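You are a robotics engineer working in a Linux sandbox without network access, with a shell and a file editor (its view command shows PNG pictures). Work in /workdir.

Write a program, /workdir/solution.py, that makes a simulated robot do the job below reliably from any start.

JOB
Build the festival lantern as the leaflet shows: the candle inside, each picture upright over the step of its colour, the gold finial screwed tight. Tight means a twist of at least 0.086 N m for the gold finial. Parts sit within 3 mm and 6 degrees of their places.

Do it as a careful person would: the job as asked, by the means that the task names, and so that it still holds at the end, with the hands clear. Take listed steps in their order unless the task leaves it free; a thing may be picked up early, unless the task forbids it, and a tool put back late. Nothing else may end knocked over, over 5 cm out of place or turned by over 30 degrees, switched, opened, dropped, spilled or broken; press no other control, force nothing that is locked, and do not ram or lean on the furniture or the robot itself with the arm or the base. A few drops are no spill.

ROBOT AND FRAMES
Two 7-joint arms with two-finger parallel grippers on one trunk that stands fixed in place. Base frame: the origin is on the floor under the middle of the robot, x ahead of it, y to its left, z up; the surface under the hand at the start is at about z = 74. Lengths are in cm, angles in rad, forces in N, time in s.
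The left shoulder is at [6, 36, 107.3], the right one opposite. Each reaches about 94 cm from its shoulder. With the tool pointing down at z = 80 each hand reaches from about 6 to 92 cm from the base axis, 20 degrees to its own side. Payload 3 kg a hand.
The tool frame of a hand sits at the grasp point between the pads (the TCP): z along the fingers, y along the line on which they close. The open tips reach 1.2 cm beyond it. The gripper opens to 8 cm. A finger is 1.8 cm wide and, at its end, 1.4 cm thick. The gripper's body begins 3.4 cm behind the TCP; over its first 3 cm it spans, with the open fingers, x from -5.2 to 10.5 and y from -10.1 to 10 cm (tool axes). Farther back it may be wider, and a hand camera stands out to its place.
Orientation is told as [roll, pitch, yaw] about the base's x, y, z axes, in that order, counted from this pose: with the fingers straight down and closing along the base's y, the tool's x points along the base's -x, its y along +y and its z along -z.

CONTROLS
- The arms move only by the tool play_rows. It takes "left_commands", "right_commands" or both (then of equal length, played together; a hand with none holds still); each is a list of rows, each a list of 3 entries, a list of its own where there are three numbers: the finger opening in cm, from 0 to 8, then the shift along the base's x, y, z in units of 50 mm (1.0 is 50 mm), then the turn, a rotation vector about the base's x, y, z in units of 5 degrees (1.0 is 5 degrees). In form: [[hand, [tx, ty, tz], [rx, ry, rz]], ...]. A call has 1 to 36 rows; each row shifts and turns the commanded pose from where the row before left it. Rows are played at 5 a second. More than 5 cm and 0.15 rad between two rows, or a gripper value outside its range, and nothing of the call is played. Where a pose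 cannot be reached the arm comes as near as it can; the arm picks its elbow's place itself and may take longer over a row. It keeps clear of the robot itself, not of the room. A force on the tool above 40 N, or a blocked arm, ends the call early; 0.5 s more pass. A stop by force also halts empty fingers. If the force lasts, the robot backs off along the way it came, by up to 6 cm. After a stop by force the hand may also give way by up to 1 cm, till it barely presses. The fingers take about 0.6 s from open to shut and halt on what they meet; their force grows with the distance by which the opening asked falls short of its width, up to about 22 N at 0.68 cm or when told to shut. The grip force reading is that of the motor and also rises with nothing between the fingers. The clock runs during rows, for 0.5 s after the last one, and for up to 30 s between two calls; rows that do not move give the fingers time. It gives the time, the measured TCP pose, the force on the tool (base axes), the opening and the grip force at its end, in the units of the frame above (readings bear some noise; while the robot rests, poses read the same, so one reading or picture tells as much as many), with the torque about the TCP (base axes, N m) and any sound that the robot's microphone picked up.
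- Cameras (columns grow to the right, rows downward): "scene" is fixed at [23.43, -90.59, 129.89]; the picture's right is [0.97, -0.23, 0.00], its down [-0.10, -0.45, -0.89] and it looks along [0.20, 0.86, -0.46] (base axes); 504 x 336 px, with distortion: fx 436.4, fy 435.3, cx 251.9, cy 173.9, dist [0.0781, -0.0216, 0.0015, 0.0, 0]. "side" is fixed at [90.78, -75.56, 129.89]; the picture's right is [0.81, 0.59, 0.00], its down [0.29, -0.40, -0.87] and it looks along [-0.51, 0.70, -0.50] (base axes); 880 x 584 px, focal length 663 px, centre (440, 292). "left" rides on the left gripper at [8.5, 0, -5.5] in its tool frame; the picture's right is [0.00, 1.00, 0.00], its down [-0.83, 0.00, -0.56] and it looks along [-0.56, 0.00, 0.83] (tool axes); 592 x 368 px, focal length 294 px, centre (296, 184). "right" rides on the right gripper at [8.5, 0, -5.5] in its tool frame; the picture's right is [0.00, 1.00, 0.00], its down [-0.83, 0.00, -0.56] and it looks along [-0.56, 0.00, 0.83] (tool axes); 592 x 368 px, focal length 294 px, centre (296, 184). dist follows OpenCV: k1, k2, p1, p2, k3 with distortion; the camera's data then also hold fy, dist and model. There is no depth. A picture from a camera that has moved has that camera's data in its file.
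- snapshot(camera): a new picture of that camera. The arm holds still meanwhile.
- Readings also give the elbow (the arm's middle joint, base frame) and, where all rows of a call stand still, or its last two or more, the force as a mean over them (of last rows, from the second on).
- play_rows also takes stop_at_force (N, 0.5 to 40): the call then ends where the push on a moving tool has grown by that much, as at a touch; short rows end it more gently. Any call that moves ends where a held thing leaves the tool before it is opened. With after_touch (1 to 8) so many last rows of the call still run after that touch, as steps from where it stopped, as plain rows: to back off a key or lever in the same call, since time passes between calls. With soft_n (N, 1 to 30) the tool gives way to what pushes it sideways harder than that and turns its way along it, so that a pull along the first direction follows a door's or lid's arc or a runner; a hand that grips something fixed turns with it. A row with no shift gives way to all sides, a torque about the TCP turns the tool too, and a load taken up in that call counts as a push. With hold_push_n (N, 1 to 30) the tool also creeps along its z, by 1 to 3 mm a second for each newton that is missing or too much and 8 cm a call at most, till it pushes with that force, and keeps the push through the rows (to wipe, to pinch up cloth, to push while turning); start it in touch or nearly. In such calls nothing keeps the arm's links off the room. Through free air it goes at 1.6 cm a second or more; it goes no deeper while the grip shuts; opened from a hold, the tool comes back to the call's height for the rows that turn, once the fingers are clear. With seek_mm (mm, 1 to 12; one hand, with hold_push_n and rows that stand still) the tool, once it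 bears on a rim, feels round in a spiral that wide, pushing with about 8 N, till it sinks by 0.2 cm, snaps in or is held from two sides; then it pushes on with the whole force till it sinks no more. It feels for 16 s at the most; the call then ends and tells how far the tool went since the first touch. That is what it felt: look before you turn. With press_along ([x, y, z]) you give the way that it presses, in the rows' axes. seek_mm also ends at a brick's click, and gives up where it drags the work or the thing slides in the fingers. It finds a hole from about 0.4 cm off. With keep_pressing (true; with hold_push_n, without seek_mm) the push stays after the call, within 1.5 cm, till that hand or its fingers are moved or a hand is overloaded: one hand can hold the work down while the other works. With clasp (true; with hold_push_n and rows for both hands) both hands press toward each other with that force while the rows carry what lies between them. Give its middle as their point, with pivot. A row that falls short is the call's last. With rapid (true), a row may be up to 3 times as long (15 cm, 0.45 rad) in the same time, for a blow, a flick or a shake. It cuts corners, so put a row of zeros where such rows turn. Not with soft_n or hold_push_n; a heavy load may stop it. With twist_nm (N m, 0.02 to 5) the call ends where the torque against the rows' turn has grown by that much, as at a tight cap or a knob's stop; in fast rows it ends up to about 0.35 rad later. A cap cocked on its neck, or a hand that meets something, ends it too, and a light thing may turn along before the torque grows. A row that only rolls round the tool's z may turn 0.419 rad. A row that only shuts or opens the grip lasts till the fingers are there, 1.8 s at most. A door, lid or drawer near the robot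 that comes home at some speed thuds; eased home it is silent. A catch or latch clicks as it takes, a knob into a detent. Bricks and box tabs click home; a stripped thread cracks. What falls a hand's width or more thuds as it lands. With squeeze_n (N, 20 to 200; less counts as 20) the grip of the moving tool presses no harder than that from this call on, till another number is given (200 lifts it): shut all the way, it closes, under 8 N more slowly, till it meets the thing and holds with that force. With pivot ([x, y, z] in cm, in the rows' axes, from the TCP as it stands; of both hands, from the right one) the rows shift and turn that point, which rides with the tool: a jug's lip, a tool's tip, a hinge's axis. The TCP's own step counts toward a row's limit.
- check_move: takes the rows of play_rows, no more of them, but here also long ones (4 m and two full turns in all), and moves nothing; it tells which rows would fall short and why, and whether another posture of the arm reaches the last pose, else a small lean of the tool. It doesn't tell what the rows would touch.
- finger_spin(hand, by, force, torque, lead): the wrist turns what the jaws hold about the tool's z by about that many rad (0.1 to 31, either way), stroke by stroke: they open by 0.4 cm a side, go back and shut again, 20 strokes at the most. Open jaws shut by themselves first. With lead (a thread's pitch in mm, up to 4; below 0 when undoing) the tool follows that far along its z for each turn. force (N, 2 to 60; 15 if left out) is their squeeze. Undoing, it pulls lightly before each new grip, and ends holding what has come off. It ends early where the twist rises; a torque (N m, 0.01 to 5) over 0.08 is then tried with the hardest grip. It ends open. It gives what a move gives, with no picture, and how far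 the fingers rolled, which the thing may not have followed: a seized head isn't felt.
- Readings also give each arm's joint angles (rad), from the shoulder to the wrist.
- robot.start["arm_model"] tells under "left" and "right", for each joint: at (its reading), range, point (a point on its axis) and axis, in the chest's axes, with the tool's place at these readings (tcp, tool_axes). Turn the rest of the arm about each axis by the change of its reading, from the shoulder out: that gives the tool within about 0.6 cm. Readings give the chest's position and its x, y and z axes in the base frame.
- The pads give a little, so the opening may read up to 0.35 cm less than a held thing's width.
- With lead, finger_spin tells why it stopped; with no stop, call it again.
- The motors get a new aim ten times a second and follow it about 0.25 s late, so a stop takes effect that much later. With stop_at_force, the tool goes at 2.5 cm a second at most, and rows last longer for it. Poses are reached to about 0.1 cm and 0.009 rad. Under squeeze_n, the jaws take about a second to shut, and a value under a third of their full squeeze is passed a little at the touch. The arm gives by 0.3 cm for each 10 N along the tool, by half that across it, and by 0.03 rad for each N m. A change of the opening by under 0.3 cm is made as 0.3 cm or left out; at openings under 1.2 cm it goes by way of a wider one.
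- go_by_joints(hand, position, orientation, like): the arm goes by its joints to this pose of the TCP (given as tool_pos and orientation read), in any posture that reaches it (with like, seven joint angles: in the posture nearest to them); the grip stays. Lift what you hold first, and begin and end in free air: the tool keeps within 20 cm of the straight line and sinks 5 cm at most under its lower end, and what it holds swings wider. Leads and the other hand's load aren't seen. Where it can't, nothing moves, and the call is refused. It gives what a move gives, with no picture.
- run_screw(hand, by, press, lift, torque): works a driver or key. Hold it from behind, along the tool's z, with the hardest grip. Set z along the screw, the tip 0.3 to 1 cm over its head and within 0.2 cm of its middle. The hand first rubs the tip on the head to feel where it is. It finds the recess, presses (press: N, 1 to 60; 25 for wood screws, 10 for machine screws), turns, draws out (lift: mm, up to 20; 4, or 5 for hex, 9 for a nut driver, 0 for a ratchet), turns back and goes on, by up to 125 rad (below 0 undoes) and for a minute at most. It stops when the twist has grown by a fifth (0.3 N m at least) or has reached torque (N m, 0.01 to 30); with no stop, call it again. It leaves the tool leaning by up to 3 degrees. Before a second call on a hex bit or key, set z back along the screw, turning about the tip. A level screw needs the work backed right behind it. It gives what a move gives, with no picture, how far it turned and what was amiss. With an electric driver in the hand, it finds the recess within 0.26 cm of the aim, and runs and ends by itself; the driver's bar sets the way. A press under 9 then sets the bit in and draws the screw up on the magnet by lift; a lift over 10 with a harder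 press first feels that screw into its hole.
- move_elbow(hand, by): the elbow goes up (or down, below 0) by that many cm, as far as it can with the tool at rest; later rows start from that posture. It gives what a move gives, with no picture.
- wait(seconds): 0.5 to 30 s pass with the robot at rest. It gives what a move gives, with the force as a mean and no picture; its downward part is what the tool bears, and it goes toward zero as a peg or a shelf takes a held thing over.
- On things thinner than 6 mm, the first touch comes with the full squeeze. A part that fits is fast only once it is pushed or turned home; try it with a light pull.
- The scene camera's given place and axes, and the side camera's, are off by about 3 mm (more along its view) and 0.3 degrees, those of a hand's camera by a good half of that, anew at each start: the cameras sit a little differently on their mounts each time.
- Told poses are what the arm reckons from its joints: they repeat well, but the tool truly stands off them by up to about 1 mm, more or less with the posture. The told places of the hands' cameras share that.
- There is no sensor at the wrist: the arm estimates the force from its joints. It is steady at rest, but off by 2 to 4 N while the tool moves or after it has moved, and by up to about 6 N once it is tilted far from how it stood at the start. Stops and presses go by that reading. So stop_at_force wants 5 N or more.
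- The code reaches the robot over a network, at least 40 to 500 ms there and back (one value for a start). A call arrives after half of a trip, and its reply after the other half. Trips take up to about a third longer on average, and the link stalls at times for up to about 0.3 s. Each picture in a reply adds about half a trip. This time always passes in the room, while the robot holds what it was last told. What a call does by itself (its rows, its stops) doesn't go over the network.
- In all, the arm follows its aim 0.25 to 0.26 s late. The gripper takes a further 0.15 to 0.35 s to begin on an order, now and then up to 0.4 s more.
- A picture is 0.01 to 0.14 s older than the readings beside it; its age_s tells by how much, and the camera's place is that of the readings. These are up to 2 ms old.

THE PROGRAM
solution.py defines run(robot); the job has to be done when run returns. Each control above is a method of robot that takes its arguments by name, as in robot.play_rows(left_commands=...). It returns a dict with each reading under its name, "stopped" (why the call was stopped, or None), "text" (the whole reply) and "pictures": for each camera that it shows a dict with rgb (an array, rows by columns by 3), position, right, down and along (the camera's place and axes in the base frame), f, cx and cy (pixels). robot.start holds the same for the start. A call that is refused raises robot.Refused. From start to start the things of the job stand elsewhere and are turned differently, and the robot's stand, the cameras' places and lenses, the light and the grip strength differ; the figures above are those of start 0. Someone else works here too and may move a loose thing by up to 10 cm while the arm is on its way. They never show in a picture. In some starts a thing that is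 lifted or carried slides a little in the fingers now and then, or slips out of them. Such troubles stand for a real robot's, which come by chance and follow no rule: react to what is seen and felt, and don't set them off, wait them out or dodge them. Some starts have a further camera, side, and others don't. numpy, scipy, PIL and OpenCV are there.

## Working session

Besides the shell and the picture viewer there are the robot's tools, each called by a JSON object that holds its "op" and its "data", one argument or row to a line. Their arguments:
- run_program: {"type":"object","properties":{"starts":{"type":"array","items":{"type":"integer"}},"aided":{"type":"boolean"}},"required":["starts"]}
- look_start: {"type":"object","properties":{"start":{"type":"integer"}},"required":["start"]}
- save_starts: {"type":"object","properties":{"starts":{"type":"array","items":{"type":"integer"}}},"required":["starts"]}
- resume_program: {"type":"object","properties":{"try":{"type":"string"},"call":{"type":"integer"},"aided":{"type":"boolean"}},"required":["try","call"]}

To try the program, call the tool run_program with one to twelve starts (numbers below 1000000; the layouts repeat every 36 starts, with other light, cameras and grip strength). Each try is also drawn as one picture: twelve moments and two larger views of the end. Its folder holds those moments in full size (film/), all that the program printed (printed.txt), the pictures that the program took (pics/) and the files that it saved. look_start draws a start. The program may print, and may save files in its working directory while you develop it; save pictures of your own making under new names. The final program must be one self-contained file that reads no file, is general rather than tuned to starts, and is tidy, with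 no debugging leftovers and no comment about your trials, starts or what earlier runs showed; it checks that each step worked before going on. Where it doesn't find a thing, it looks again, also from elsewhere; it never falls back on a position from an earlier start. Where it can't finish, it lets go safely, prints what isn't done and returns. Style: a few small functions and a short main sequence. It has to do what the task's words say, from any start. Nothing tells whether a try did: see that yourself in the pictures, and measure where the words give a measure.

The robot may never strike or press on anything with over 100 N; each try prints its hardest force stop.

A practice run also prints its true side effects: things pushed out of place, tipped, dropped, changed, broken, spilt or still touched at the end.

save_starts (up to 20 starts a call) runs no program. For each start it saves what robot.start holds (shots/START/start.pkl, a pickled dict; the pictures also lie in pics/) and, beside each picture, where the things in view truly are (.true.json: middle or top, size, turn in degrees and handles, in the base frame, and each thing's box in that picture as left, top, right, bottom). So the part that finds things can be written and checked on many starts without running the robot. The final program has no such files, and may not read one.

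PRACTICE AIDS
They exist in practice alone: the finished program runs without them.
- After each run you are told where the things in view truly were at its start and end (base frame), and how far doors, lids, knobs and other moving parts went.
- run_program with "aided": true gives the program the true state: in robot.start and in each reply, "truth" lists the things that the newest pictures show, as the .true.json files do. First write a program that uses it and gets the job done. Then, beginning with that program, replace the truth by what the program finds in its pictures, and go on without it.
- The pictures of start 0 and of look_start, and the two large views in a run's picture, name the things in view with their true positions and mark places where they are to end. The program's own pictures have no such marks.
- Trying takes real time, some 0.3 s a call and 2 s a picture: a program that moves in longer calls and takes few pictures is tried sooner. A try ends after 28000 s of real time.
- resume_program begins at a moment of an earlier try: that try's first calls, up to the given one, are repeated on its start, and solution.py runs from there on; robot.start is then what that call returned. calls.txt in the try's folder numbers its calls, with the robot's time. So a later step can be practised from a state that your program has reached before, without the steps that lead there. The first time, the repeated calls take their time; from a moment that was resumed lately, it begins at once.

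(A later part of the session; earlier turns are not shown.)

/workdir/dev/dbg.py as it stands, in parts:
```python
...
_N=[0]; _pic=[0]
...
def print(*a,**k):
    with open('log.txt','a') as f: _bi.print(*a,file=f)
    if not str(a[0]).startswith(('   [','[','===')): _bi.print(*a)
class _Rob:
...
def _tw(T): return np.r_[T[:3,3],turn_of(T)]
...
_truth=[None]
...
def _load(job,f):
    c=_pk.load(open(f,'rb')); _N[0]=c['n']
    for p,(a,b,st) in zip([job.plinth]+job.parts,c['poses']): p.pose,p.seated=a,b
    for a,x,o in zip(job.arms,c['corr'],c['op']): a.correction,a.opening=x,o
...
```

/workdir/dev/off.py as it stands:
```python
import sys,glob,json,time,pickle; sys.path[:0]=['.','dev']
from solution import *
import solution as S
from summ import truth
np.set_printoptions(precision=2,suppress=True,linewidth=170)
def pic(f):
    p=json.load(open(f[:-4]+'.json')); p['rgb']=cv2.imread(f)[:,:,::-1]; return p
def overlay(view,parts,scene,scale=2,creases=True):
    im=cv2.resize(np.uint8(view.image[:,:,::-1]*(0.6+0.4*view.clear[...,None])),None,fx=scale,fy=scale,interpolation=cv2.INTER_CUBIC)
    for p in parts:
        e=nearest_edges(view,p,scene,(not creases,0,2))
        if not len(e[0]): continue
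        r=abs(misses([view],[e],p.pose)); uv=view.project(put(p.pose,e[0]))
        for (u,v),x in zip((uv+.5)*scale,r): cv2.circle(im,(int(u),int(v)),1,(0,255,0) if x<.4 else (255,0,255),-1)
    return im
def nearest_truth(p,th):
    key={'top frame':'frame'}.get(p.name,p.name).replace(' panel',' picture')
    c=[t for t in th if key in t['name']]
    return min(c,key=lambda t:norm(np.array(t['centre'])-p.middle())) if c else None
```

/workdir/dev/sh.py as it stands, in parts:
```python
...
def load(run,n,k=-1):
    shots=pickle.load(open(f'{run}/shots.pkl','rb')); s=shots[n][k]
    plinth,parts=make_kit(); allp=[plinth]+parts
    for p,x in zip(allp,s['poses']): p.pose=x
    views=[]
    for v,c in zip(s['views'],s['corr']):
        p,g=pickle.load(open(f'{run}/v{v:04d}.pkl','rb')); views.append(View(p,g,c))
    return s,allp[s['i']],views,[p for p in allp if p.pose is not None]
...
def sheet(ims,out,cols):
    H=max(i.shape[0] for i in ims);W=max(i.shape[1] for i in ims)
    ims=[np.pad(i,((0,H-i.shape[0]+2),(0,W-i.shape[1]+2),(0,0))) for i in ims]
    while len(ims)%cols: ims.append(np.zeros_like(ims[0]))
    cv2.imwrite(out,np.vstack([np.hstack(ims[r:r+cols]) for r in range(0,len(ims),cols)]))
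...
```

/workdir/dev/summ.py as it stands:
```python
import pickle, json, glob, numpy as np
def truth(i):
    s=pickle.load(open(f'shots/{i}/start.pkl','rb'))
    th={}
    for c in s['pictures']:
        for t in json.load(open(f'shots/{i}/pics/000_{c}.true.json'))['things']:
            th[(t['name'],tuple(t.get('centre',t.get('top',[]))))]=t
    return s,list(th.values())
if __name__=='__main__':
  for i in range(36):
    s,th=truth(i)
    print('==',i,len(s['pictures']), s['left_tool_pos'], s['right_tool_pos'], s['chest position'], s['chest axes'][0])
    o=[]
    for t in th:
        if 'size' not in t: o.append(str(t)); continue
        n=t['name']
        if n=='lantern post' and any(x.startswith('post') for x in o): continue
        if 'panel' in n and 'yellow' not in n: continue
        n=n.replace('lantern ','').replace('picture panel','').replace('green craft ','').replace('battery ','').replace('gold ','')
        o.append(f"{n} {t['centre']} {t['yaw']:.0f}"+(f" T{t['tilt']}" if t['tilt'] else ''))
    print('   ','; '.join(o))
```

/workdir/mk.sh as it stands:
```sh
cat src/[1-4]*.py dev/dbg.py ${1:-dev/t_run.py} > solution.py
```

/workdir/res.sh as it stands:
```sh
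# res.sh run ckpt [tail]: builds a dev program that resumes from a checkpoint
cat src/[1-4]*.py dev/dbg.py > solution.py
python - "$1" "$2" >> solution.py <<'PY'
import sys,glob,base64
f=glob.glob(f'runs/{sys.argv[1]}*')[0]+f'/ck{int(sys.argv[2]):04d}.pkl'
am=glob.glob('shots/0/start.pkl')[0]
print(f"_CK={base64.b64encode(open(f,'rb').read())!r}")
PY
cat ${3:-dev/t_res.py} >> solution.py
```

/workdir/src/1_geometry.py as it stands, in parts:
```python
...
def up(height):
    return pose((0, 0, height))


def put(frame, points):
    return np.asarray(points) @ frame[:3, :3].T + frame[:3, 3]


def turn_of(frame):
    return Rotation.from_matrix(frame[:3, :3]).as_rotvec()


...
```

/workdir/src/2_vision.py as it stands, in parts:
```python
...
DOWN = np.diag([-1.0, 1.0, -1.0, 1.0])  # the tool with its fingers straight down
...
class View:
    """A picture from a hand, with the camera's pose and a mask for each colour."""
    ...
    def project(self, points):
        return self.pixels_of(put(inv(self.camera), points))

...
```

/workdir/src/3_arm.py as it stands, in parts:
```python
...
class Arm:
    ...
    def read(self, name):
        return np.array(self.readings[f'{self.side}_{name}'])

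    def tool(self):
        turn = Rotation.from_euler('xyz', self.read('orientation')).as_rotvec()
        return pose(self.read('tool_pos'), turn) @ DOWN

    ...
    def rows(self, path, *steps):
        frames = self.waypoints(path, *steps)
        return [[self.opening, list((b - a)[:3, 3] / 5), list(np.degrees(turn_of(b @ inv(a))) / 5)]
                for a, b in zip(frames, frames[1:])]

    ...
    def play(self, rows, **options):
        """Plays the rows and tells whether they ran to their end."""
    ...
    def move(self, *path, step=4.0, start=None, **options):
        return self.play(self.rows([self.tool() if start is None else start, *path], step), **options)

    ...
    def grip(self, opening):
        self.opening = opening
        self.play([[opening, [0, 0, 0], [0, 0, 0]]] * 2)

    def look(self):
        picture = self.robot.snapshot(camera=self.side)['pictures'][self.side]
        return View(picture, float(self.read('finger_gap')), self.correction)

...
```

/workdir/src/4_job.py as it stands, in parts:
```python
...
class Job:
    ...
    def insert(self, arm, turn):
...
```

```bash
cd /workdir && cut -c1-220 runs/016_start7/log.txt | head -60
```

```text
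[134] plan purple panel: right take [ 36.4 -29.4  83.7] lean 0 yaw 1 strain 3.5 give [51.9  8.7 86.2] lean 0 yaw 1 strain 1.1
   [138] search purple panel 1.44 at [ 36.483 -29.432  80.484] tilt 0.2 yaw 1.0 | err [-0.02  0.07  0.08] yaw -0.0 tilt 0.2/0
[139] plan purple panel: right take [ 36.5 -29.4  83.8] lean 0 yaw 1 strain 3.5 give [51.9  8.7 86.2] lean 0 yaw 1 strain 1.1
   [143] fit purple panel d=[0.072 0.015 0.018 0.002 0.001 0.001] out=0.81/42 det=0.98/52 | err [0.06 0.07 0.1 ] yaw 0.0 tilt 0.1/0
[145] pick gap 0.3 force 22.1
   [146] fit purple panel (held) d=[ 0.166  0.015  0.036  0.001 -0.01   0.   ] out=0.58/43 det=0.94/53 | err [0.14 0.09 0.15] yaw 0.4 tilt 0.7/0
   [148] fit purple panel (held) d=[ 0.008 -0.003 -0.037  0.001  0.001 -0.001] out=0.86/44 det=1.00/54 | err [0.15 0.05 0.11] yaw 0.0 tilt 0.5/1
   [148] fit plinth d=[-0.05  -0.062  0.152  0.001 -0.001  0.002] out=0.94/293 det=0.87/675 | err [-0.03  0.06  0.05] yaw 0.1 tilt 0.2/0
   [148] fit post d=[-0.04   0.018 -0.057 -0.     0.001 -0.004] out=0.81/65 det=0.86/182 | err [0.01 0.11 0.06] yaw -0.2 tilt 0.2/0
   [148] fit post d=[-0.042  0.099 -0.05   0.004  0.002  0.009] out=0.64/70 det=0.89/186 | err [0.02 0.03 0.07] yaw -0.3 tilt 0.1/0
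   [150] fit plinth d=[-0.017 -0.013  0.017  0.     0.    -0.   ] out=0.94/297 det=0.86/658 | err [-0.04  0.08  0.06] yaw 0.0 tilt 0.2/0
   [150] fit post d=[-0.032  0.028 -0.008  0.003  0.    -0.004] out=0.81/57 det=0.94/72 | err [-0.02  0.09  0.07] yaw -0.4 tilt 0.3/0
   [150] fit post d=[ 0.024 -0.001 -0.008 -0.001 -0.001  0.002] out=0.77/74 det=0.96/98 | err [-0.01  0.04  0.08] yaw -0.2 tilt 0.2/0
   [152] fit plinth d=[ 0.023  0.023  0.033 -0.    -0.     0.   ] out=0.93/298 det=0.89/662 | err [-0.02  0.06  0.1 ] yaw 0.0 tilt 0.2/0
   [152] fit post d=[ 0.006 -0.013  0.001 -0.002 -0.001  0.01 ] out=0.85/57 det=0.90/72 | err [0.01 0.07 0.1 ] yaw 0.1 tilt 0.2/0
   [152] fit post d=[ 0.104  0.004  0.004 -0.001 -0.008  0.002] out=0.82/80 det=0.96/104 | err [-0.04  0.01  0.12] yaw -0.1 tilt 0.6/0
[154] line_up off [-0.057  0.07  11.999  0.003  0.     0.001] f [-0.4  1.3 -0.2]
[156] lower left -0.21 f [ 0.  -0.8  1.6] tq [-0.07 -0.14  0.16]
   [159] fit plinth d=[-0.019 -0.018 -0.004 -0.    -0.    -0.001] out=0.89/294 det=0.86/674 | err [-0.04  0.07  0.09] yaw 0.0 tilt 0.2/0
   [159] fit post d=[ 0.006 -0.015  0.003 -0.003  0.021  0.017] out=0.25/63 det=0.34/91 | err [-5.81  0.12  5.99] yaw 2.1 tilt 1.1/111
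   [159] fit post d=[-0.015 -0.022 -0.    -0.001  0.014  0.009] out=0.13/78 det=0.25/101 | err [5.48 0.15 5.41] yaw 0.4 tilt 0.3/104
[159] check_seated SETBACK a post does not stand in its place
[159] install SETBACK a post does not stand in its place
Setback a post does not stand in its place
   [169] search lantern 1.26 at [51.811  3.703 82.149] tilt 0.2 yaw -88.9 | err [-0.09  0.1   5.75] yaw 0.1 tilt 0.2/0
   [169] search large roof 1.65 at [ 58.599 -19.89   76.636] tilt 0.1 yaw 14.1 | err [-0.1   0.11 -0.06] yaw 0.1 tilt 0.1/0
   [169] search top frame 1.45 at [53.954 21.44  79.231] tilt 0.1 yaw 0.8 | err [-0.15  0.04 -0.07] yaw -0.2 tilt 0.1/0
   [169] search small roof 1.49 at [48.376 39.893 76.513] tilt 0.3 yaw 106.2 | err [-0.12 -0.01 -0.09] yaw 0.2 tilt 0.3/0
   [169] search finial 1.75 at [30.852  2.198 76.821] tilt 1.9 yaw 134.9 | err [-0.05  0.1   0.02] yaw -6.1 tilt 1.9/0
   [169] fit purple panel d=[-0.185  0.032  0.082 -0.003  0.001 -0.005] out=0.85/49 det=0.93/140 | err [-0.1   0.06  0.18] yaw -0.1 tilt 0.2/0
   [169] search orange panel 1.28 at [ 36.323 -23.846  80.4  ] tilt 0.3 yaw 1.0 | err [-0.08  0.05  0.  ] yaw -0.0 tilt 0.3/0
   [169] search blue panel 1.27 at [ 36.224 -18.176  80.383] tilt 0.3 yaw 1.0 | err [-0.08  0.12 -0.02] yaw 0.0 tilt 0.3/0
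   [169] search yellow panel 1.55 at [ 36.102 -12.597  80.442] tilt 0.3 yaw -179.1 | err [-0.1   0.1   0.04] yaw -0.1 tilt 0.3/0
=== checkpoint 169 survey
[170] plan orange panel: right take [ 36.3 -23.9  83.8] lean 0 yaw 1 strain 2.1 give [56.8  3.8 86.2] lean 0 yaw 91 strain 0.0
   [174] search orange panel 1.58 at [ 36.315 -23.797  80.587] tilt 0.3 yaw 0.9 | err [-0.09  0.1   0.19] yaw -0.1 tilt 0.3/0
[175] plan orange panel: right take [ 36.3 -23.8  83.9] lean 0 yaw 1 strain 2.1 give [56.8  3.8 86.2] lean 0 yaw 91 strain 0.0
   [179] fit orange panel d=[-0.013 -0.026  0.004  0.001  0.     0.   ] out=0.89/42 det=0.81/52 | err [-0.1   0.07  0.19] yaw -0.1 tilt 0.1/0
   [181] fit orange panel d=[-0.139  0.018 -0.031  0.001 -0.     0.003] out=0.89/42 det=0.85/52 | err [-0.24  0.08  0.16] yaw 0.1 tilt 0.0/0
[183] pick gap 0.3 force 22.2
   [184] fit orange panel (held) d=[ 0.212  0.019  0.1    0.002 -0.015  0.001] out=0.80/44 det=1.00/47 | err [0.03 0.   0.21] yaw 0.1 tilt 0.9/0
   [186] fit orange panel (held) d=[ 0.017 -0.003 -0.056  0.001  0.001 -0.003] out=0.83/43 det=1.00/46 | err [0.01 0.19 0.22] yaw 0.1 tilt 0.4/1
   [186] fit plinth d=[ 0.042  0.01   0.067  0.     0.    -0.001] out=0.92/264 det=0.80/598 | err [-0.1   0.06  0.12] yaw 0.0 tilt 0.2/0
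   [186] fit post d=[-0.001  0.068 -0.002  0.002  0.004  0.008] out=0.74/75 det=0.86/189 | err [-0.07  0.    0.1 ] yaw 0.5 tilt 0.4/0
   [186] fit post d=[ 0.033 -0.039 -0.004  0.007 -0.001  0.021] out=0.03/35 det=0.38/168 | err [-5.79 -0.02  5.99] yaw 2.2 tilt 0.6/110
[186] line_up SETBACK a post does not stand in its place
[186] install SETBACK a post does not stand in its place
Setback: a post does not stand in its place.
   [188] fit orange panel (held) d=[-0.018  0.006  0.067 -0.001 -0.002  0.004] out=0.82/44 det=1.00/47 | err [0.1  0.1  0.21] yaw 0.6 tilt 0.5/1
   [190] STOP stopped in row 9 (right hand): the force on the tool changed by as much as was asked; the  [([1.8, -0.4, 1.4], [36.06, -23.86, 83.87])] None
[190] lower left 0.07 f [ 1.8 -0.4  1.4] tq [0.01 0.11 0.06]
[192] set_down done
   [202] search lantern 1.24 at [51.82   3.695 82.15 ] tilt 0.2 yaw -88.8 | err [-0.08  0.09  5.75] yaw 0.2 tilt 0.2/0
   [202] search large roof 1.54 at [ 58.685 -19.872  76.583] tilt 0.4 yaw 13.8 | err [-0.01  0.13 -0.12] yaw -0.2 tilt 0.4/0
   [202] search top frame 1.66 at [53.967 21.484 79.4  ] tilt 0.0 yaw 1.0 | err [-0.13  0.08  0.1 ] yaw 0.0 tilt 0.0/0
   [202] search small roof 1.40 at [48.344 39.849 76.659] tilt 1.0 yaw 106.0 | err [-0.16 -0.05  0.06] yaw 0.0 tilt 1.0/0
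   [202] search finial 1.78 at [30.871  2.225 76.909] tilt 1.0 yaw 47.1 | err [-0.03  0.12  0.11] yaw -3.9 tilt 1.0/0
   [202] fit orange panel d=[ 0.092  0.04  -0.112 -0.007  0.001 -0.014] out=0.00/26 det=0.29/42 | err [20.84 27.8   2.37] yaw -0.6 tilt 0.2/0
   [202] search orange panel 1.34 at [ 35.868 -23.797  80.387] tilt 0.2 yaw 0.9 | err [-0.03  0.1  -0.01] yaw -0.1 tilt 0.2/0
   [202] search blue panel 1.49 at [ 36.193 -18.177  80.426] tilt 0.1 yaw 0.8 | err [-0.11  0.12  0.03] yaw -0.2 tilt 0.1/0
```

View /workdir/runs/016_start7/film.png

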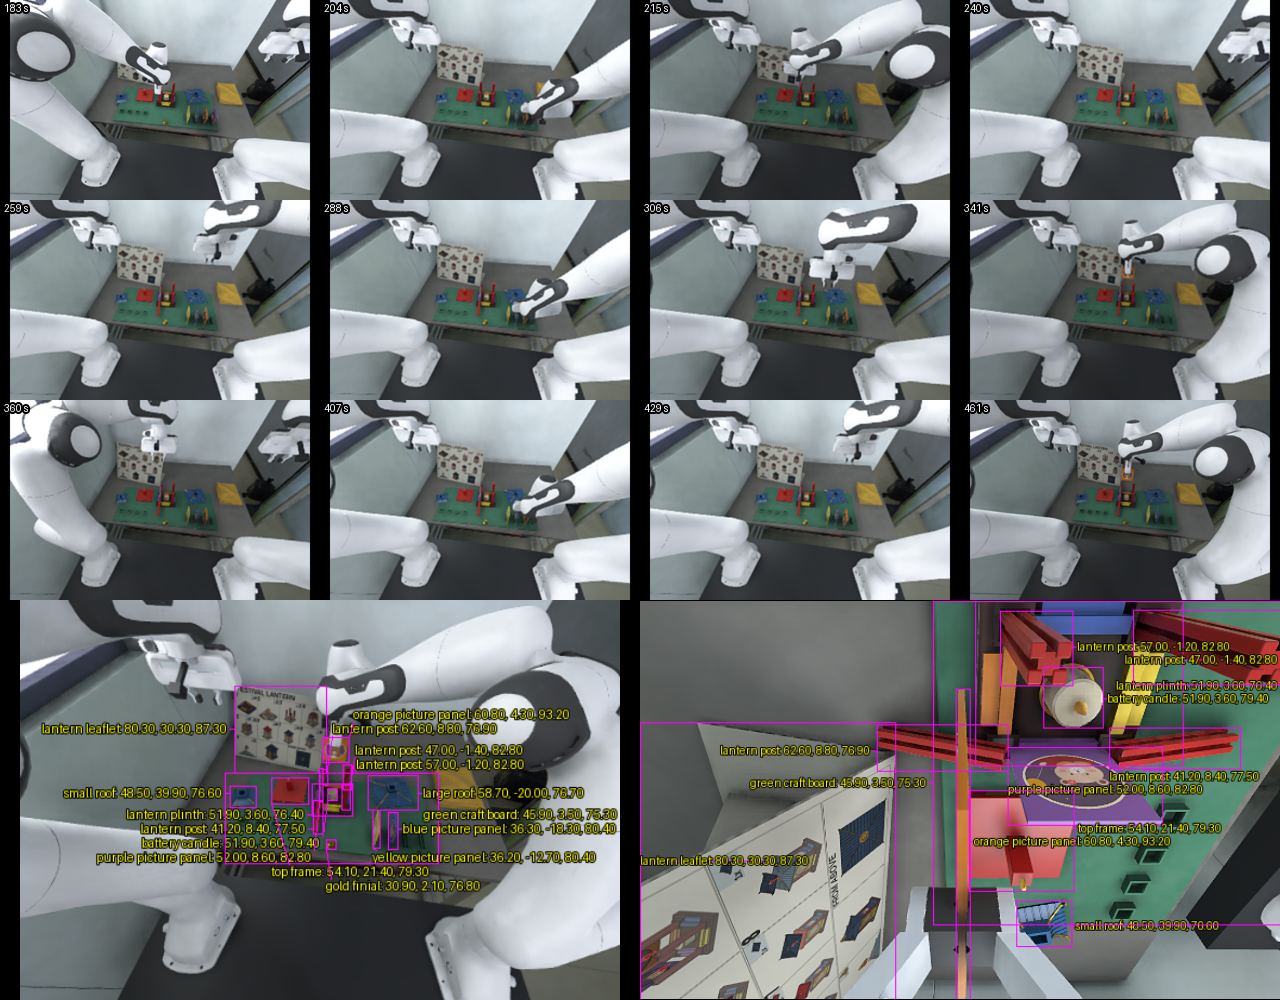

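```bash
cd /workdir && sed -n 128,162p runs/016_start7/calls.txt | cut -c1-200; ls runs/016_start7 | head -30; ls runs/016_start7/pics | head -30; python dev/sh.py 016 2 1184 152:0:a 159:0:w
```

```text
128 180.1 s play_rows
129 181.6 s play_rows
130 183.2 s play_rows
131 183.2 s snapshot
132 184.4 s wait
133 189.4 s play_rows
134 189.5 s check_move
135 193.3 s play_rows
136 193.4 s snapshot
137 194.9 s play_rows
138 195.0 s snapshot
139 195.7 s check_move
140 196.9 s play_rows
141 198.3 s play_rows
142 201.9 s play_rows
143 202.0 s snapshot
144 203.5 s play_rows
145 204.7 s play_rows
146 204.8 s snapshot
147 209.8 s play_rows
148 209.9 s snapshot
149 212.6 s play_rows
150 212.7 s snapshot
151 213.8 s play_rows
152 213.9 s snapshot
153 215.0 s play_rows
154 215.1 s snapshot
155 223.0 s play_rows
156 225.4 s play_rows
157 226.8 s play_rows
158 228.2 s play_rows
159 228.3 s snapshot
160 233.6 s play_rows
161 235.9 s play_rows
162 236.0 s snapshot
calls.txt
ck.pkl
ck0169.pkl
ck0202.pkl
ck0233.pkl
ck0266.pkl
film
film.png
log.txt
pics
printed.txt
shots.pkl
solution.py
v0136.pkl
v0138.pkl
v0143.pkl
v0146.pkl
v0148.pkl
v0150.pkl
v0152.pkl
v0154.pkl
v0159.pkl
v0162.pkl
v0164.pkl
v0167.pkl
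v0169.pkl
v0172.pkl
v0174.pkl
v0179.pkl
v0181.pkl
155_left.json
155_left.png
161_right.json
161_right.png
163_right.json
163_right.png
168_right.json
168_right.png
172_right.json
172_right.png
174_right.json
174_right.png
176_right.json
176_right.png
178_right.json
178_right.png
181_right.json
181_right.png
187_right.json
187_right.png
190_left.json
190_left.png
192_left.json
192_left.png
196_right.json
196_right.png
198_right.json
198_right.png
202_right.json
202_right.png
```

View /workdir/dev/a.png

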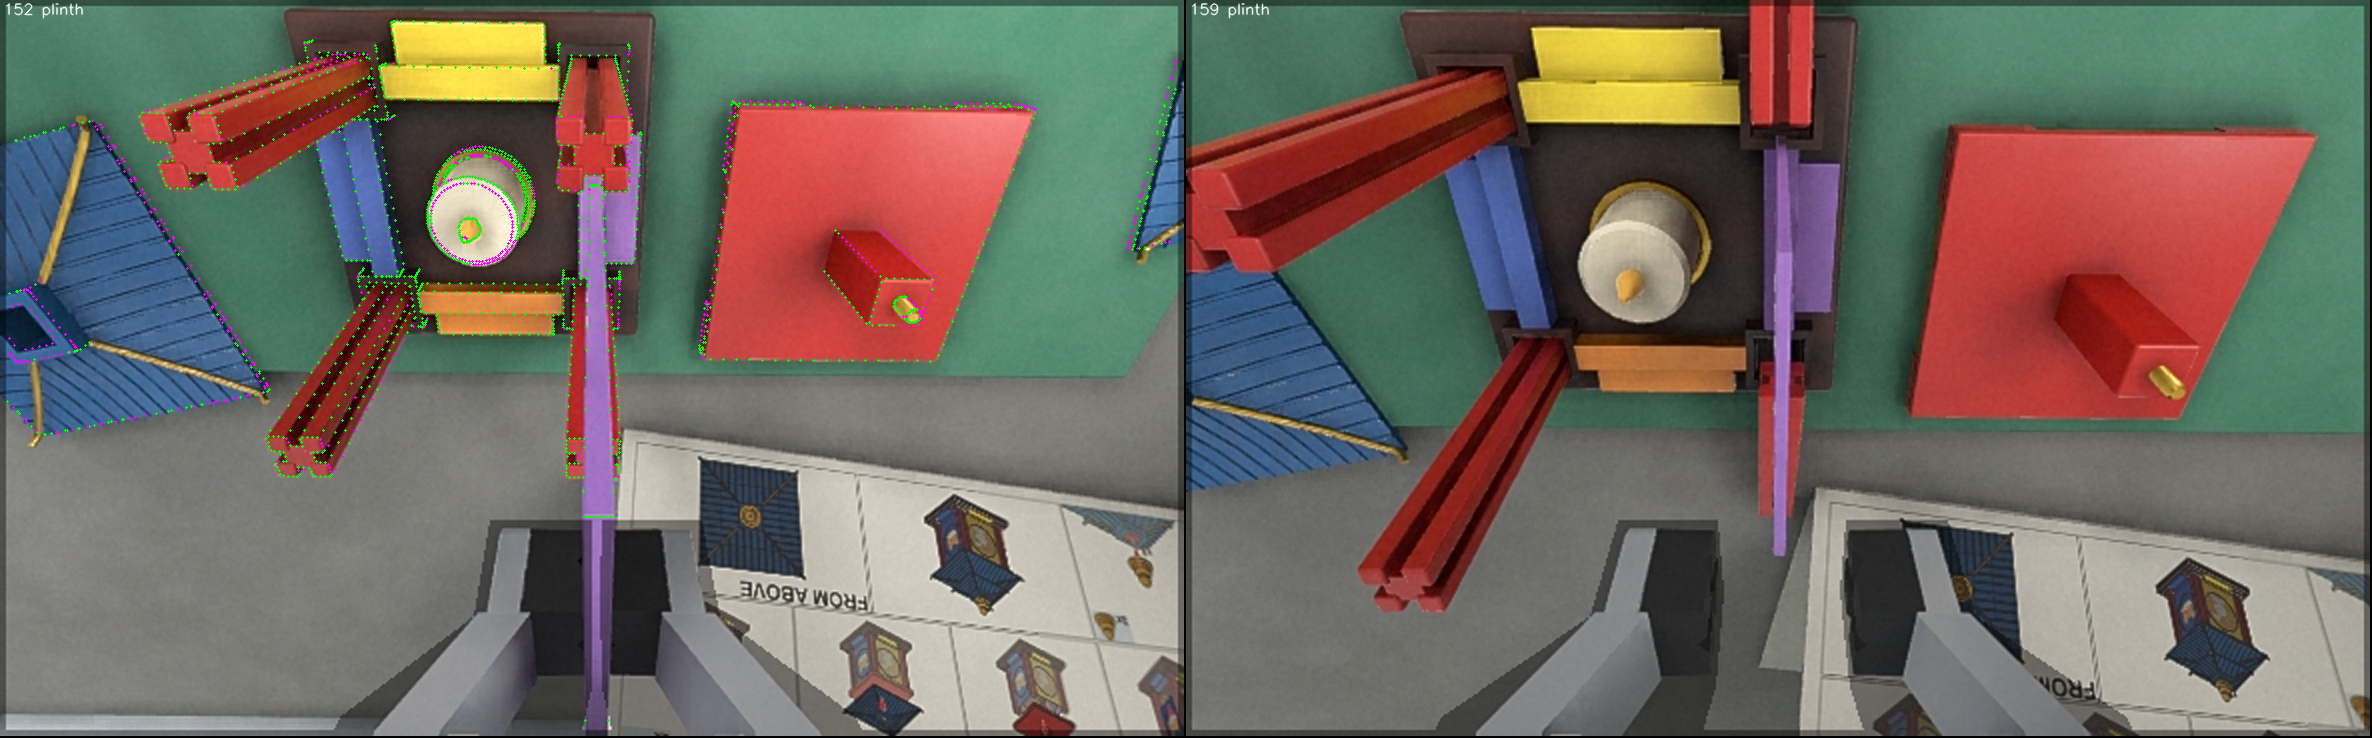

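```bash
cd /workdir && cat > dev/t_a.py <<'E'
def _resume(robot):
    import base64
    open('ck.pkl','wb').write(base64.b64decode(_CK))
    r=_Rob(robot); r.start=dict(robot.start); r.start.update({k:v for k,v in robot.wait(seconds=0.5).items() if k!='pictures'})
    if 'arm_model' not in r.start: r.start['arm_model']={h:{'point':[None,[6,36*s,0]]} for h,s in(('left',1),('right',-1))}
    job=Job(r); _load(job,'ck.pkl'); _N[0]+=1; return job
def run(robot):
    job=_resume(robot); a=job.arms[1]; a.opening=0
    v=a.look(); T0=v.tool
    for k in range(13):
        s=a.tool(); a.move(up(-0.9)@s,start=s,step=0.25,stop_at_force=8)
        v=a.look(); th=_truth[0]
        if isinstance(th,dict): th=th['things']
        print(k,v.n,_tw(inv(T0)@v.tool),a.read('wrist_force'),[(t['centre'],t['tilt']) for t in th if ('post' in t['name'] and t['centre'][1]>5) or 'purple' in t['name']])
        try: robot.snapshot(camera='side')
        except Exception as e: pass
E
sh res.sh 014 131 dev/t_a.py
```

```text
(no output)
```

{"op": "resume_program", "data": {
  "try": "016_start7",
  "call": 154,
  "aided": true
}}

```text
start 7: the program ran to its end; ended at 239 s after 41 calls; force stops 0; side effects: la cub is still touched; picture: runs/017_start7/film.png
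truly, at the start (base frame, cm): lantern plinth middle [51.9, 3.6, 76.4], turned -89.0 degrees; battery candle middle [30.3, 15.0, 77.8], turned 27.0 degrees; lantern post middle [36.3, 35.8, 81.4], turned -89.0 degrees; lantern post middle [36.4, 29.8, 81.4], turned -89.0 degrees; lantern post middle [36.5, 23.8, 81.4], turned -89.0 degrees; lantern post middle [36.7, 17.8, 81.4], turned -89.0 degrees; yellow picture panel middle [36.2, -12.7, 80.4], turned 1.0 degrees; blue picture panel middle [36.3, -18.3, 80.4], turned 1.0 degrees; orange picture panel middle [36.4, -23.9, 80.4], turned 1.0 degrees; purple picture panel middle [36.5, -29.5, 80.4], turned 1.0 degrees; top frame middle [54.1, 21.4, 79.3], turned -89.0 degrees; large roof middle [58.7, -20.0, 76.7], turned -76.0 degrees; small roof middle [48.5, 39.9, 76.6], turned -74.0 degrees; gold finial middle [30.9, 2.1, 76.8], turned -39.0 degrees; lantern leaflet middle [80.3, 30.3, 87.3], turned -99.0 degrees; green craft board middle [45.9, 3.5, 75.3], turned -89.0 degrees
truly, at the end (base frame, cm): lantern plinth middle [51.9, 3.6, 76.4], turned -89.0 degrees; battery candle middle [51.9, 3.6, 79.4], turned -6.0 degrees; lantern post middle [57.0, -1.2, 82.8], turned -89.0 degrees; lantern post middle [56.8, 8.7, 82.8], turned -89.0 degrees; lantern post middle [46.8, 8.5, 82.8], turned -89.0 degrees; lantern post middle [47.0, -1.4, 82.8], turned -89.0 degrees; yellow picture panel middle [36.2, -12.7, 80.4], turned 1.0 degrees; blue picture panel middle [36.3, -18.3, 80.4], turned 1.0 degrees; orange picture panel middle [36.4, -23.9, 80.4], turned 1.0 degrees; purple picture panel middle [51.7, 8.6, 83.1], turned 2.0 degrees; top frame middle [54.1, 21.4, 79.3], turned -89.0 degrees; large roof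 middle [58.7, -20.0, 76.7], turned -76.0 degrees; small roof middle [48.5, 39.9, 76.6], turned -74.0 degrees; gold finial middle [30.9, 2.1, 76.8], turned -39.0 degrees; green craft board middle [45.9, 3.5, 75.3], turned -89.0 degrees; lantern leaflet middle [80.3, 30.3, 87.3], turned -99.0 degrees
0 135 [-0.032 -0.024  0.938  0.    -0.    -0.   ] [ 0.6 -0.2  1.3] [([56.8, 8.7, 82.8], 0), ([46.8, 8.5, 82.8], 0), ([51.6, 8.6, 93.9], 1)]
1 137 [-0.015  0.017  1.837 -0.    -0.    -0.   ] [1.1 0.6 1.9] [([56.8, 8.7, 82.8], 0), ([46.8, 8.5, 82.8], 1), ([51.6, 8.7, 93.0], 1)]
2 139 [-0.004 -0.02   2.74   0.    -0.    -0.   ] [ 0.1 -0.9  1. ] [([56.8, 8.7, 82.8], 0), ([46.8, 8.5, 82.8], 1), ([51.6, 8.6, 92.1], 1)]
3 141 [-0.056 -0.043  3.636  0.    -0.     0.   ] [ 1.6 -0.7  1.9] [([56.8, 8.7, 82.8], 0), ([46.8, 8.5, 82.8], 1), ([51.6, 8.6, 91.2], 1)]
4 143 [-0.044 -0.04   4.561  0.     0.     0.   ] [ 0.9 -0.3  0.7] [([56.8, 8.7, 82.8], 0), ([46.7, 8.5, 82.8], 1), ([51.7, 8.6, 90.3], 1)]
5 145 [-0.107 -0.058  5.477  0.    -0.    -0.   ] [ 0.6 -0.2  1.3] [([56.8, 8.7, 82.8], 0), ([46.8, 8.5, 82.8], 1), ([51.7, 8.6, 89.4], 1)]
6 147 [-0.156 -0.093  6.369  0.     0.    -0.   ] [ 1.6 -1.2  0.4] [([56.8, 8.7, 82.8], 0), ([46.8, 8.5, 82.8], 0), ([51.7, 8.6, 88.5], 1)]
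7 149 [-0.118 -0.064  7.248  0.    -0.    -0.   ] [ 3.4 -1.4  1.8] [([56.8, 8.7, 82.8], 0), ([46.7, 8.5, 82.8], 1), ([51.7, 8.6, 87.6], 1)]
8 151 [-0.159 -0.059  8.148  0.    -0.    -0.   ] [ 2.2 -1.5  2.6] [([56.8, 8.7, 82.8], 0), ([46.7, 8.5, 82.8], 1), ([51.7, 8.6, 86.7], 1)]
9 153 [-0.181 -0.034  9.037  0.    -0.     0.   ] [ 2.  -1.4  2.4] [([56.8, 8.7, 82.8], 0), ([46.7, 8.5, 82.8], 1), ([51.7, 8.6, 85.8], 1)]
10 155 [-0.142 -0.067  9.947  0.    -0.     0.   ] [ 2.3 -1.4  3.5] [([56.8, 8.7, 82.8], 0), ([46.7, 8.5, 82.8], 1), ([51.7, 8.6, 84.9], 1)]
11 157 [-0.163 -0.066 10.877  0.    -0.    -0.   ] [ 1.4 -1.1  2.6] [([56.8, 8.7, 82.8], 0), ([46.8, 8.5, 82.8], 0), ([51.7, 8.6, 84.0], 1)]
12 159 [-0.214 -0.082 11.756  0.    -0.    -0.   ] [ 0.9 -1.3  2.6] [([56.8, 8.7, 82.8], 0), ([46.8, 8.5, 82.8], 0), ([51.7, 8.6, 83.1], 1)]
```

```bash
cd /workdir && head -6 dev/t_a.py > dev/hd.py && cp dev/hd.py dev/t_a.py && cat >> dev/t_a.py <<'E'
def tr():
    th=_truth[0]
    if isinstance(th,dict): th=th['things']
    return [(t['centre'],t['tilt']) for t in th if ('post' in t['name'] and t['centre'][1]>5) or 'purple' in t['name']]
def run(robot):
    job=_resume(robot); a=job.arms[1]; a.opening=0
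    v=a.look(); print(v.tool[:3,3],tr())
    s=a.tool(); rows=a.rows([s,up(-11.3)@s],0.25)
    for k in (0,36):
        a.play(rows[k:k+36],stop_at_force=8); v=a.look(); print(v.tool[:3,3],a.read('wrist_force'),tr())
    a.grip(2.3); v=a.look(); print(v.tool[:3,3],tr())
    robot.wait(seconds=1); v=a.look(); print(v.tool[:3,3],tr())
E
sh res.sh 014 131 dev/t_a.py
```

```text
(no output)
```

{"op": "resume_program", "data": {
  "try": "016_start7",
  "call": 154,
  "aided": true
}}

```text
start 7: the program ran to its end; ended at 231 s after 10 calls; force stops 0; side effects: none; picture: runs/018_start7/film.png
truly, at the start (base frame, cm): lantern plinth middle [51.9, 3.6, 76.4], turned -89.0 degrees; battery candle middle [30.3, 15.0, 77.8], turned 27.0 degrees; lantern post middle [36.3, 35.8, 81.4], turned -89.0 degrees; lantern post middle [36.4, 29.8, 81.4], turned -89.0 degrees; lantern post middle [36.5, 23.8, 81.4], turned -89.0 degrees; lantern post middle [36.7, 17.8, 81.4], turned -89.0 degrees; yellow picture panel middle [36.2, -12.7, 80.4], turned 1.0 degrees; blue picture panel middle [36.3, -18.3, 80.4], turned 1.0 degrees; orange picture panel middle [36.4, -23.9, 80.4], turned 1.0 degrees; purple picture panel middle [36.5, -29.5, 80.4], turned 1.0 degrees; top frame middle [54.1, 21.4, 79.3], turned -89.0 degrees; large roof middle [58.7, -20.0, 76.7], turned -76.0 degrees; small roof middle [48.5, 39.9, 76.6], turned -74.0 degrees; gold finial middle [30.9, 2.1, 76.8], turned -39.0 degrees; lantern leaflet middle [80.3, 30.3, 87.3], turned -99.0 degrees; green craft board middle [45.9, 3.5, 75.3], turned -89.0 degrees
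truly, at the end (base frame, cm): lantern plinth middle [51.9, 3.6, 76.4], turned -89.0 degrees; battery candle middle [51.9, 3.6, 79.4], turned -6.0 degrees; lantern post middle [57.0, -1.2, 82.8], turned -89.0 degrees; lantern post middle [56.8, 8.7, 82.8], turned -89.0 degrees; lantern post middle [46.8, 8.5, 82.8], turned -89.0 degrees; lantern post middle [47.0, -1.4, 82.8], turned -89.0 degrees; yellow picture panel middle [36.2, -12.7, 80.4], turned 1.0 degrees; blue picture panel middle [36.3, -18.3, 80.4], turned 1.0 degrees; orange picture panel middle [36.4, -23.9, 80.4], turned 1.0 degrees; purple picture panel middle [51.9, 8.6, 82.8], turned 1.0 degrees; top frame middle [54.1, 21.4, 79.3], turned -89.0 degrees; large roof middle [58.7, -20.0, 76.7], turned -76.0 degrees; small roof middle [48.5, 39.9, 76.6], turned -74.0 degrees; gold finial middle [30.9, 2.1, 76.8], turned -39.0 degrees; green craft board middle [45.9, 3.5, 75.3], turned -89.0 degrees; lantern leaflet middle [80.3, 30.3, 87.3], turned -99.0 degrees
```

```bash
cd /workdir && cat runs/018_start7/log.txt; cat runs/018_start7/calls.txt | tail -12; python - <<'E'
import pickle,numpy as np,sys
sys.path.insert(0,'dev')
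from off import *
np.set_printoptions(precision=3,suppress=True)
for n in (148,150,152,154,159):
    p,g=pickle.load(open(f'runs/016_start7/v{n:04d}.pkl','rb')); v=View(p,g,np.eye(4)); th=p['truth']
    if isinstance(th,dict): th=th['things']
    print(n,v.tool[:3,3],turn_of(v.tool@DOWN),[(t['centre'],t['tilt']) for t in th if 'purple' in t['name']])
E
```

```text
[51.69   8.682 98.29 ] [([56.8, 8.7, 82.8], 0), ([46.8, 8.5, 82.8], 0), ([51.6, 8.6, 94.8], 1)]
[51.769  8.643 89.208] [ 0.5 -0.1  0.8] [([56.8, 8.7, 82.8], 0), ([46.7, 8.5, 82.8], 1), ([51.7, 8.6, 85.7], 1)]
[51.721  8.635 86.71 ] [ 1.  -0.3  2.4] [([56.8, 8.7, 82.8], 0), ([46.7, 8.5, 82.8], 1), ([51.7, 8.6, 83.2], 1)]
[51.722  8.639 86.778] [([56.8, 8.7, 82.8], 0), ([46.8, 8.5, 82.8], 0), ([51.9, 8.6, 82.8], 0)]
[51.722  8.639 86.777] [([56.8, 8.7, 82.8], 0), ([46.8, 8.5, 82.8], 0), ([51.9, 8.6, 82.8], 0)]
153 215.0 s play_rows
154 215.1 s snapshot
155 216.2 s wait
156 216.5 s snapshot
157 224.4 s play_rows
158 224.5 s snapshot
159 227.2 s play_rows
160 227.3 s snapshot
161 228.8 s play_rows
162 228.9 s snapshot
163 230.6 s wait
164 230.7 s snapshot
148 [51.767 12.742 98.667] [0.003 0.011 0.019] [([51.7, 12.7, 95.2], 1)]
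150 [51.78   8.66  98.309] [0.003 0.012 0.027] [([51.7, 8.6, 94.8], 1)]
152 [51.691  8.646 98.321] [0.003 0.012 0.028] [([51.6, 8.6, 94.8], 1)]
154 [51.7    8.655 98.309] [0.003 0.012 0.028] [([51.6, 8.6, 94.8], 1)]
159 [51.799  8.625 92.998] [0.002 0.012 0.027] [([52.0, 8.6, 82.8], 0)]
```

```bash
cd /workdir && cat > solution.py <<'E'
def run(robot):
    r=robot.snapshot(camera='right'); th=r['truth']
    if isinstance(th,dict): th=th['things']
    print(robot.start['right_tool_pos'],robot.start['right_finger_gap'],[(t['centre'],t['tilt']) for t in th if ('post' in t['name'] and t['centre'][1]>5) or 'purple' in t['name']])
E
```

```text
(no output)
```

{"op": "resume_program", "data": {
  "try": "016_start7",
  "call": 156,
  "aided": true
}}

```text
start 7: the program ran to its end; ended at 226 s after 1 calls; force stops 0; side effects: la cub is still touched; picture: runs/019_start7/film.png
truly, at the start (base frame, cm): lantern plinth middle [51.9, 3.6, 76.4], turned -89.0 degrees; battery candle middle [30.3, 15.0, 77.8], turned 27.0 degrees; lantern post middle [36.3, 35.8, 81.4], turned -89.0 degrees; lantern post middle [36.4, 29.8, 81.4], turned -89.0 degrees; lantern post middle [36.5, 23.8, 81.4], turned -89.0 degrees; lantern post middle [36.7, 17.8, 81.4], turned -89.0 degrees; yellow picture panel middle [36.2, -12.7, 80.4], turned 1.0 degrees; blue picture panel middle [36.3, -18.3, 80.4], turned 1.0 degrees; orange picture panel middle [36.4, -23.9, 80.4], turned 1.0 degrees; purple picture panel middle [36.5, -29.5, 80.4], turned 1.0 degrees; top frame middle [54.1, 21.4, 79.3], turned -89.0 degrees; large roof middle [58.7, -20.0, 76.7], turned -76.0 degrees; small roof middle [48.5, 39.9, 76.6], turned -74.0 degrees; gold finial middle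 [30.9, 2.1, 76.8], turned -39.0 degrees; lantern leaflet middle [80.3, 30.3, 87.3], turned -99.0 degrees; green craft board middle [45.9, 3.5, 75.3], turned -89.0 degrees
truly, at the end (base frame, cm): lantern plinth middle [51.9, 3.6, 76.4], turned -89.0 degrees; battery candle middle [51.9, 3.6, 79.4], turned -6.0 degrees; lantern post middle [57.0, -1.2, 82.8], turned -89.0 degrees; lantern post middle [56.8, 8.7, 82.8], turned -89.0 degrees; lantern post middle [46.6, 8.5, 82.8], turned -89.0 degrees; lantern post middle [47.0, -1.4, 82.8], turned -89.0 degrees; yellow picture panel middle [36.2, -12.7, 80.4], turned 1.0 degrees; blue picture panel middle [36.3, -18.3, 80.4], turned 1.0 degrees; orange picture panel middle [36.4, -23.9, 80.4], turned 1.0 degrees; purple picture panel middle [51.7, 8.6, 83.5], turned 2.0 degrees; top frame middle [54.1, 21.4, 79.3], turned -89.0 degrees; large roof middle [58.7, -20.0, 76.7], turned -76.0 degrees; small roof middle [48.5, 39.9, 76.6], turned -74.0 degrees; gold finial middle [30.9, 2.1, 76.8], turned -39.0 degrees; green craft board middle [45.9, 3.5, 75.3], turned -89.0 degrees; lantern leaflet middle [80.3, 30.3, 87.3], turned -99.0 degrees
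[51.76, 8.58, 86.89] 0.3 [([56.8, 8.7, 82.8], 0), ([46.6, 8.5, 82.8], 2), ([51.7, 8.6, 83.5], 1)]
```

```bash
cd /workdir && cat dev/off.py; cat > dev/t7.py <<'E'
from sh import *
run='runs/016_start7'
ims=[]
for n,k in ((146,0),(148,0),(152,0)):
    s,part,views,scene=load(run,n,k); v=views[0]
    pan=[p for p in scene if p.name=='purple panel'][0]
    for pt in ((-4.4,0,0),(-4.4,0,10.5)):
        c=min([put(pan.pose,np.array(pt)*(sx,1,1)) for sx in(1,-1)],key=lambda q:norm(q-v.camera[:3,3]))
        u=v.project(c); x,y=u.round().astype(int); sc=10
        im=cv2.resize(v.image[y-18:y+18,x-18:x+18,::-1].astype(np.uint8),None,fx=sc,fy=sc,interpolation=cv2.INTER_NEAREST)
        q=((u-(x-18,y-18)+.5)*sc).astype(int); cv2.drawMarker(im,tuple(map(int,q)),(0,255,0),0,14)
        ims.append(im)
sheet(ims[::2]+ims[1::2],'dev/a.png',3)
E
PYTHONPATH=dev python dev/t7.py
```

```text
import sys,glob,json,time,pickle; sys.path[:0]=['.','dev']
from solution import *
import solution as S
from summ import truth
np.set_printoptions(precision=2,suppress=True,linewidth=170)
def pic(f):
    p=json.load(open(f[:-4]+'.json')); p['rgb']=cv2.imread(f)[:,:,::-1]; return p
def overlay(view,parts,scene,scale=2,creases=True):
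    im=cv2.resize(np.uint8(view.image[:,:,::-1]*(0.6+0.4*view.clear[...,None])),None,fx=scale,fy=scale,interpolation=cv2.INTER_CUBIC)
    for p in parts:
        e=nearest_edges(view,p,scene,(not creases,0,2))
        if not len(e[0]): continue
        r=abs(misses([view],[e],p.pose)); uv=view.project(put(p.pose,e[0]))
        for (u,v),x in zip((uv+.5)*scale,r): cv2.circle(im,(int(u),int(v)),1,(0,255,0) if x<.4 else (255,0,255),-1)
    return im
def nearest_truth(p,th):
    key={'top frame':'frame'}.get(p.name,p.name).replace(' panel',' picture')
    c=[t for t in th if key in t['name']]
    return min(c,key=lambda t:norm(np.array(t['centre'])-p.middle())) if c else NoneTraceback (most recent call last):
  File "/workdir/dev/t7.py", line 1, in <module>
    from sh import *
  File "/workdir/dev/sh.py", line 2, in <module>
    from off import *
  File "/workdir/dev/off.py", line 5, in <module>
    np.set_printoptions(precision=2,suppress=True,linewidth=170)
    ^^
NameError: name 'np' is not defined
```

View /workdir/dev/a.png

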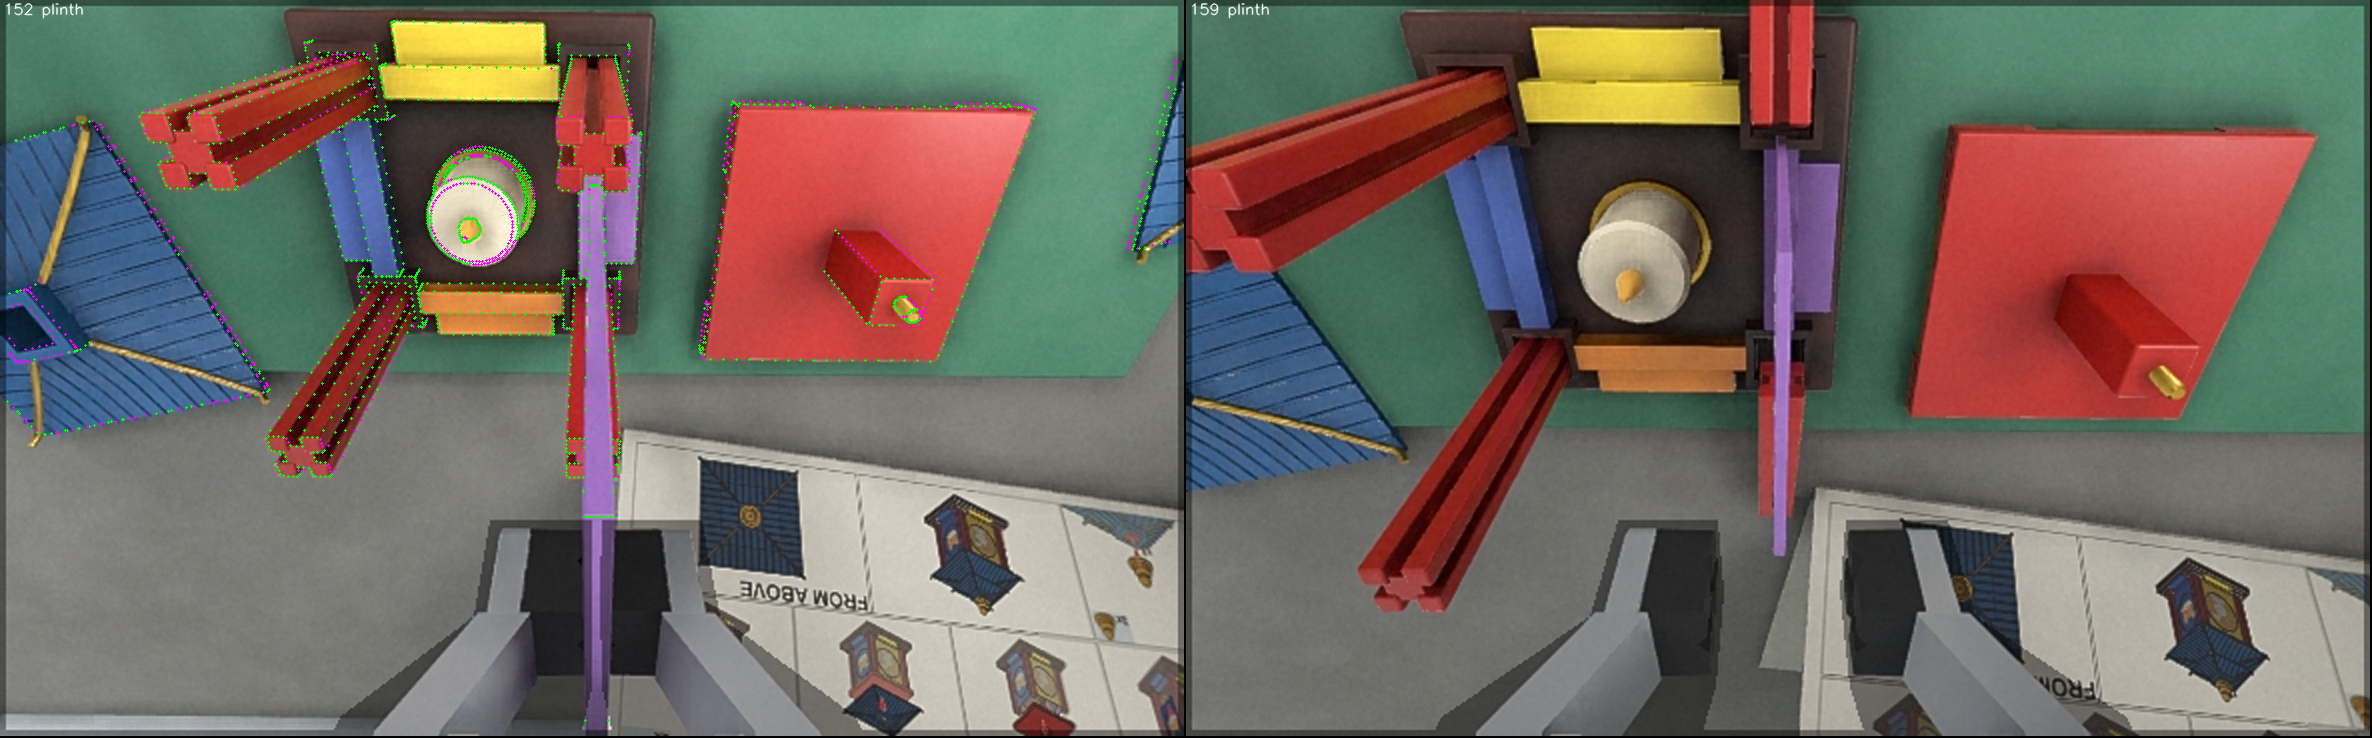

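```bash
cd /workdir && sed -i 's/^from solution import \*/from lib import */; s/^import solution as S/import lib as S/' dev/off.py && cat > lib.sh <<'E'
cat src/[1-4]*.py > dev/lib.py
E
sed -i '1a sh lib.sh' res.sh && echo 'sh lib.sh' >> mk.sh && sh lib.sh && PYTHONPATH=dev python dev/t7.py
```

```text
Traceback (most recent call last):
  File "/workdir/dev/t7.py", line 1, in <module>
    from sh import *
  File "/workdir/dev/sh.py", line 2, in <module>
    from off import *
  File "/workdir/dev/off.py", line 2, in <module>
    from lib import *
  File "/workdir/dev/lib.py", line 10, in <module>
    import cv2
ModuleNotFoundError: No module named 'cv2'
```

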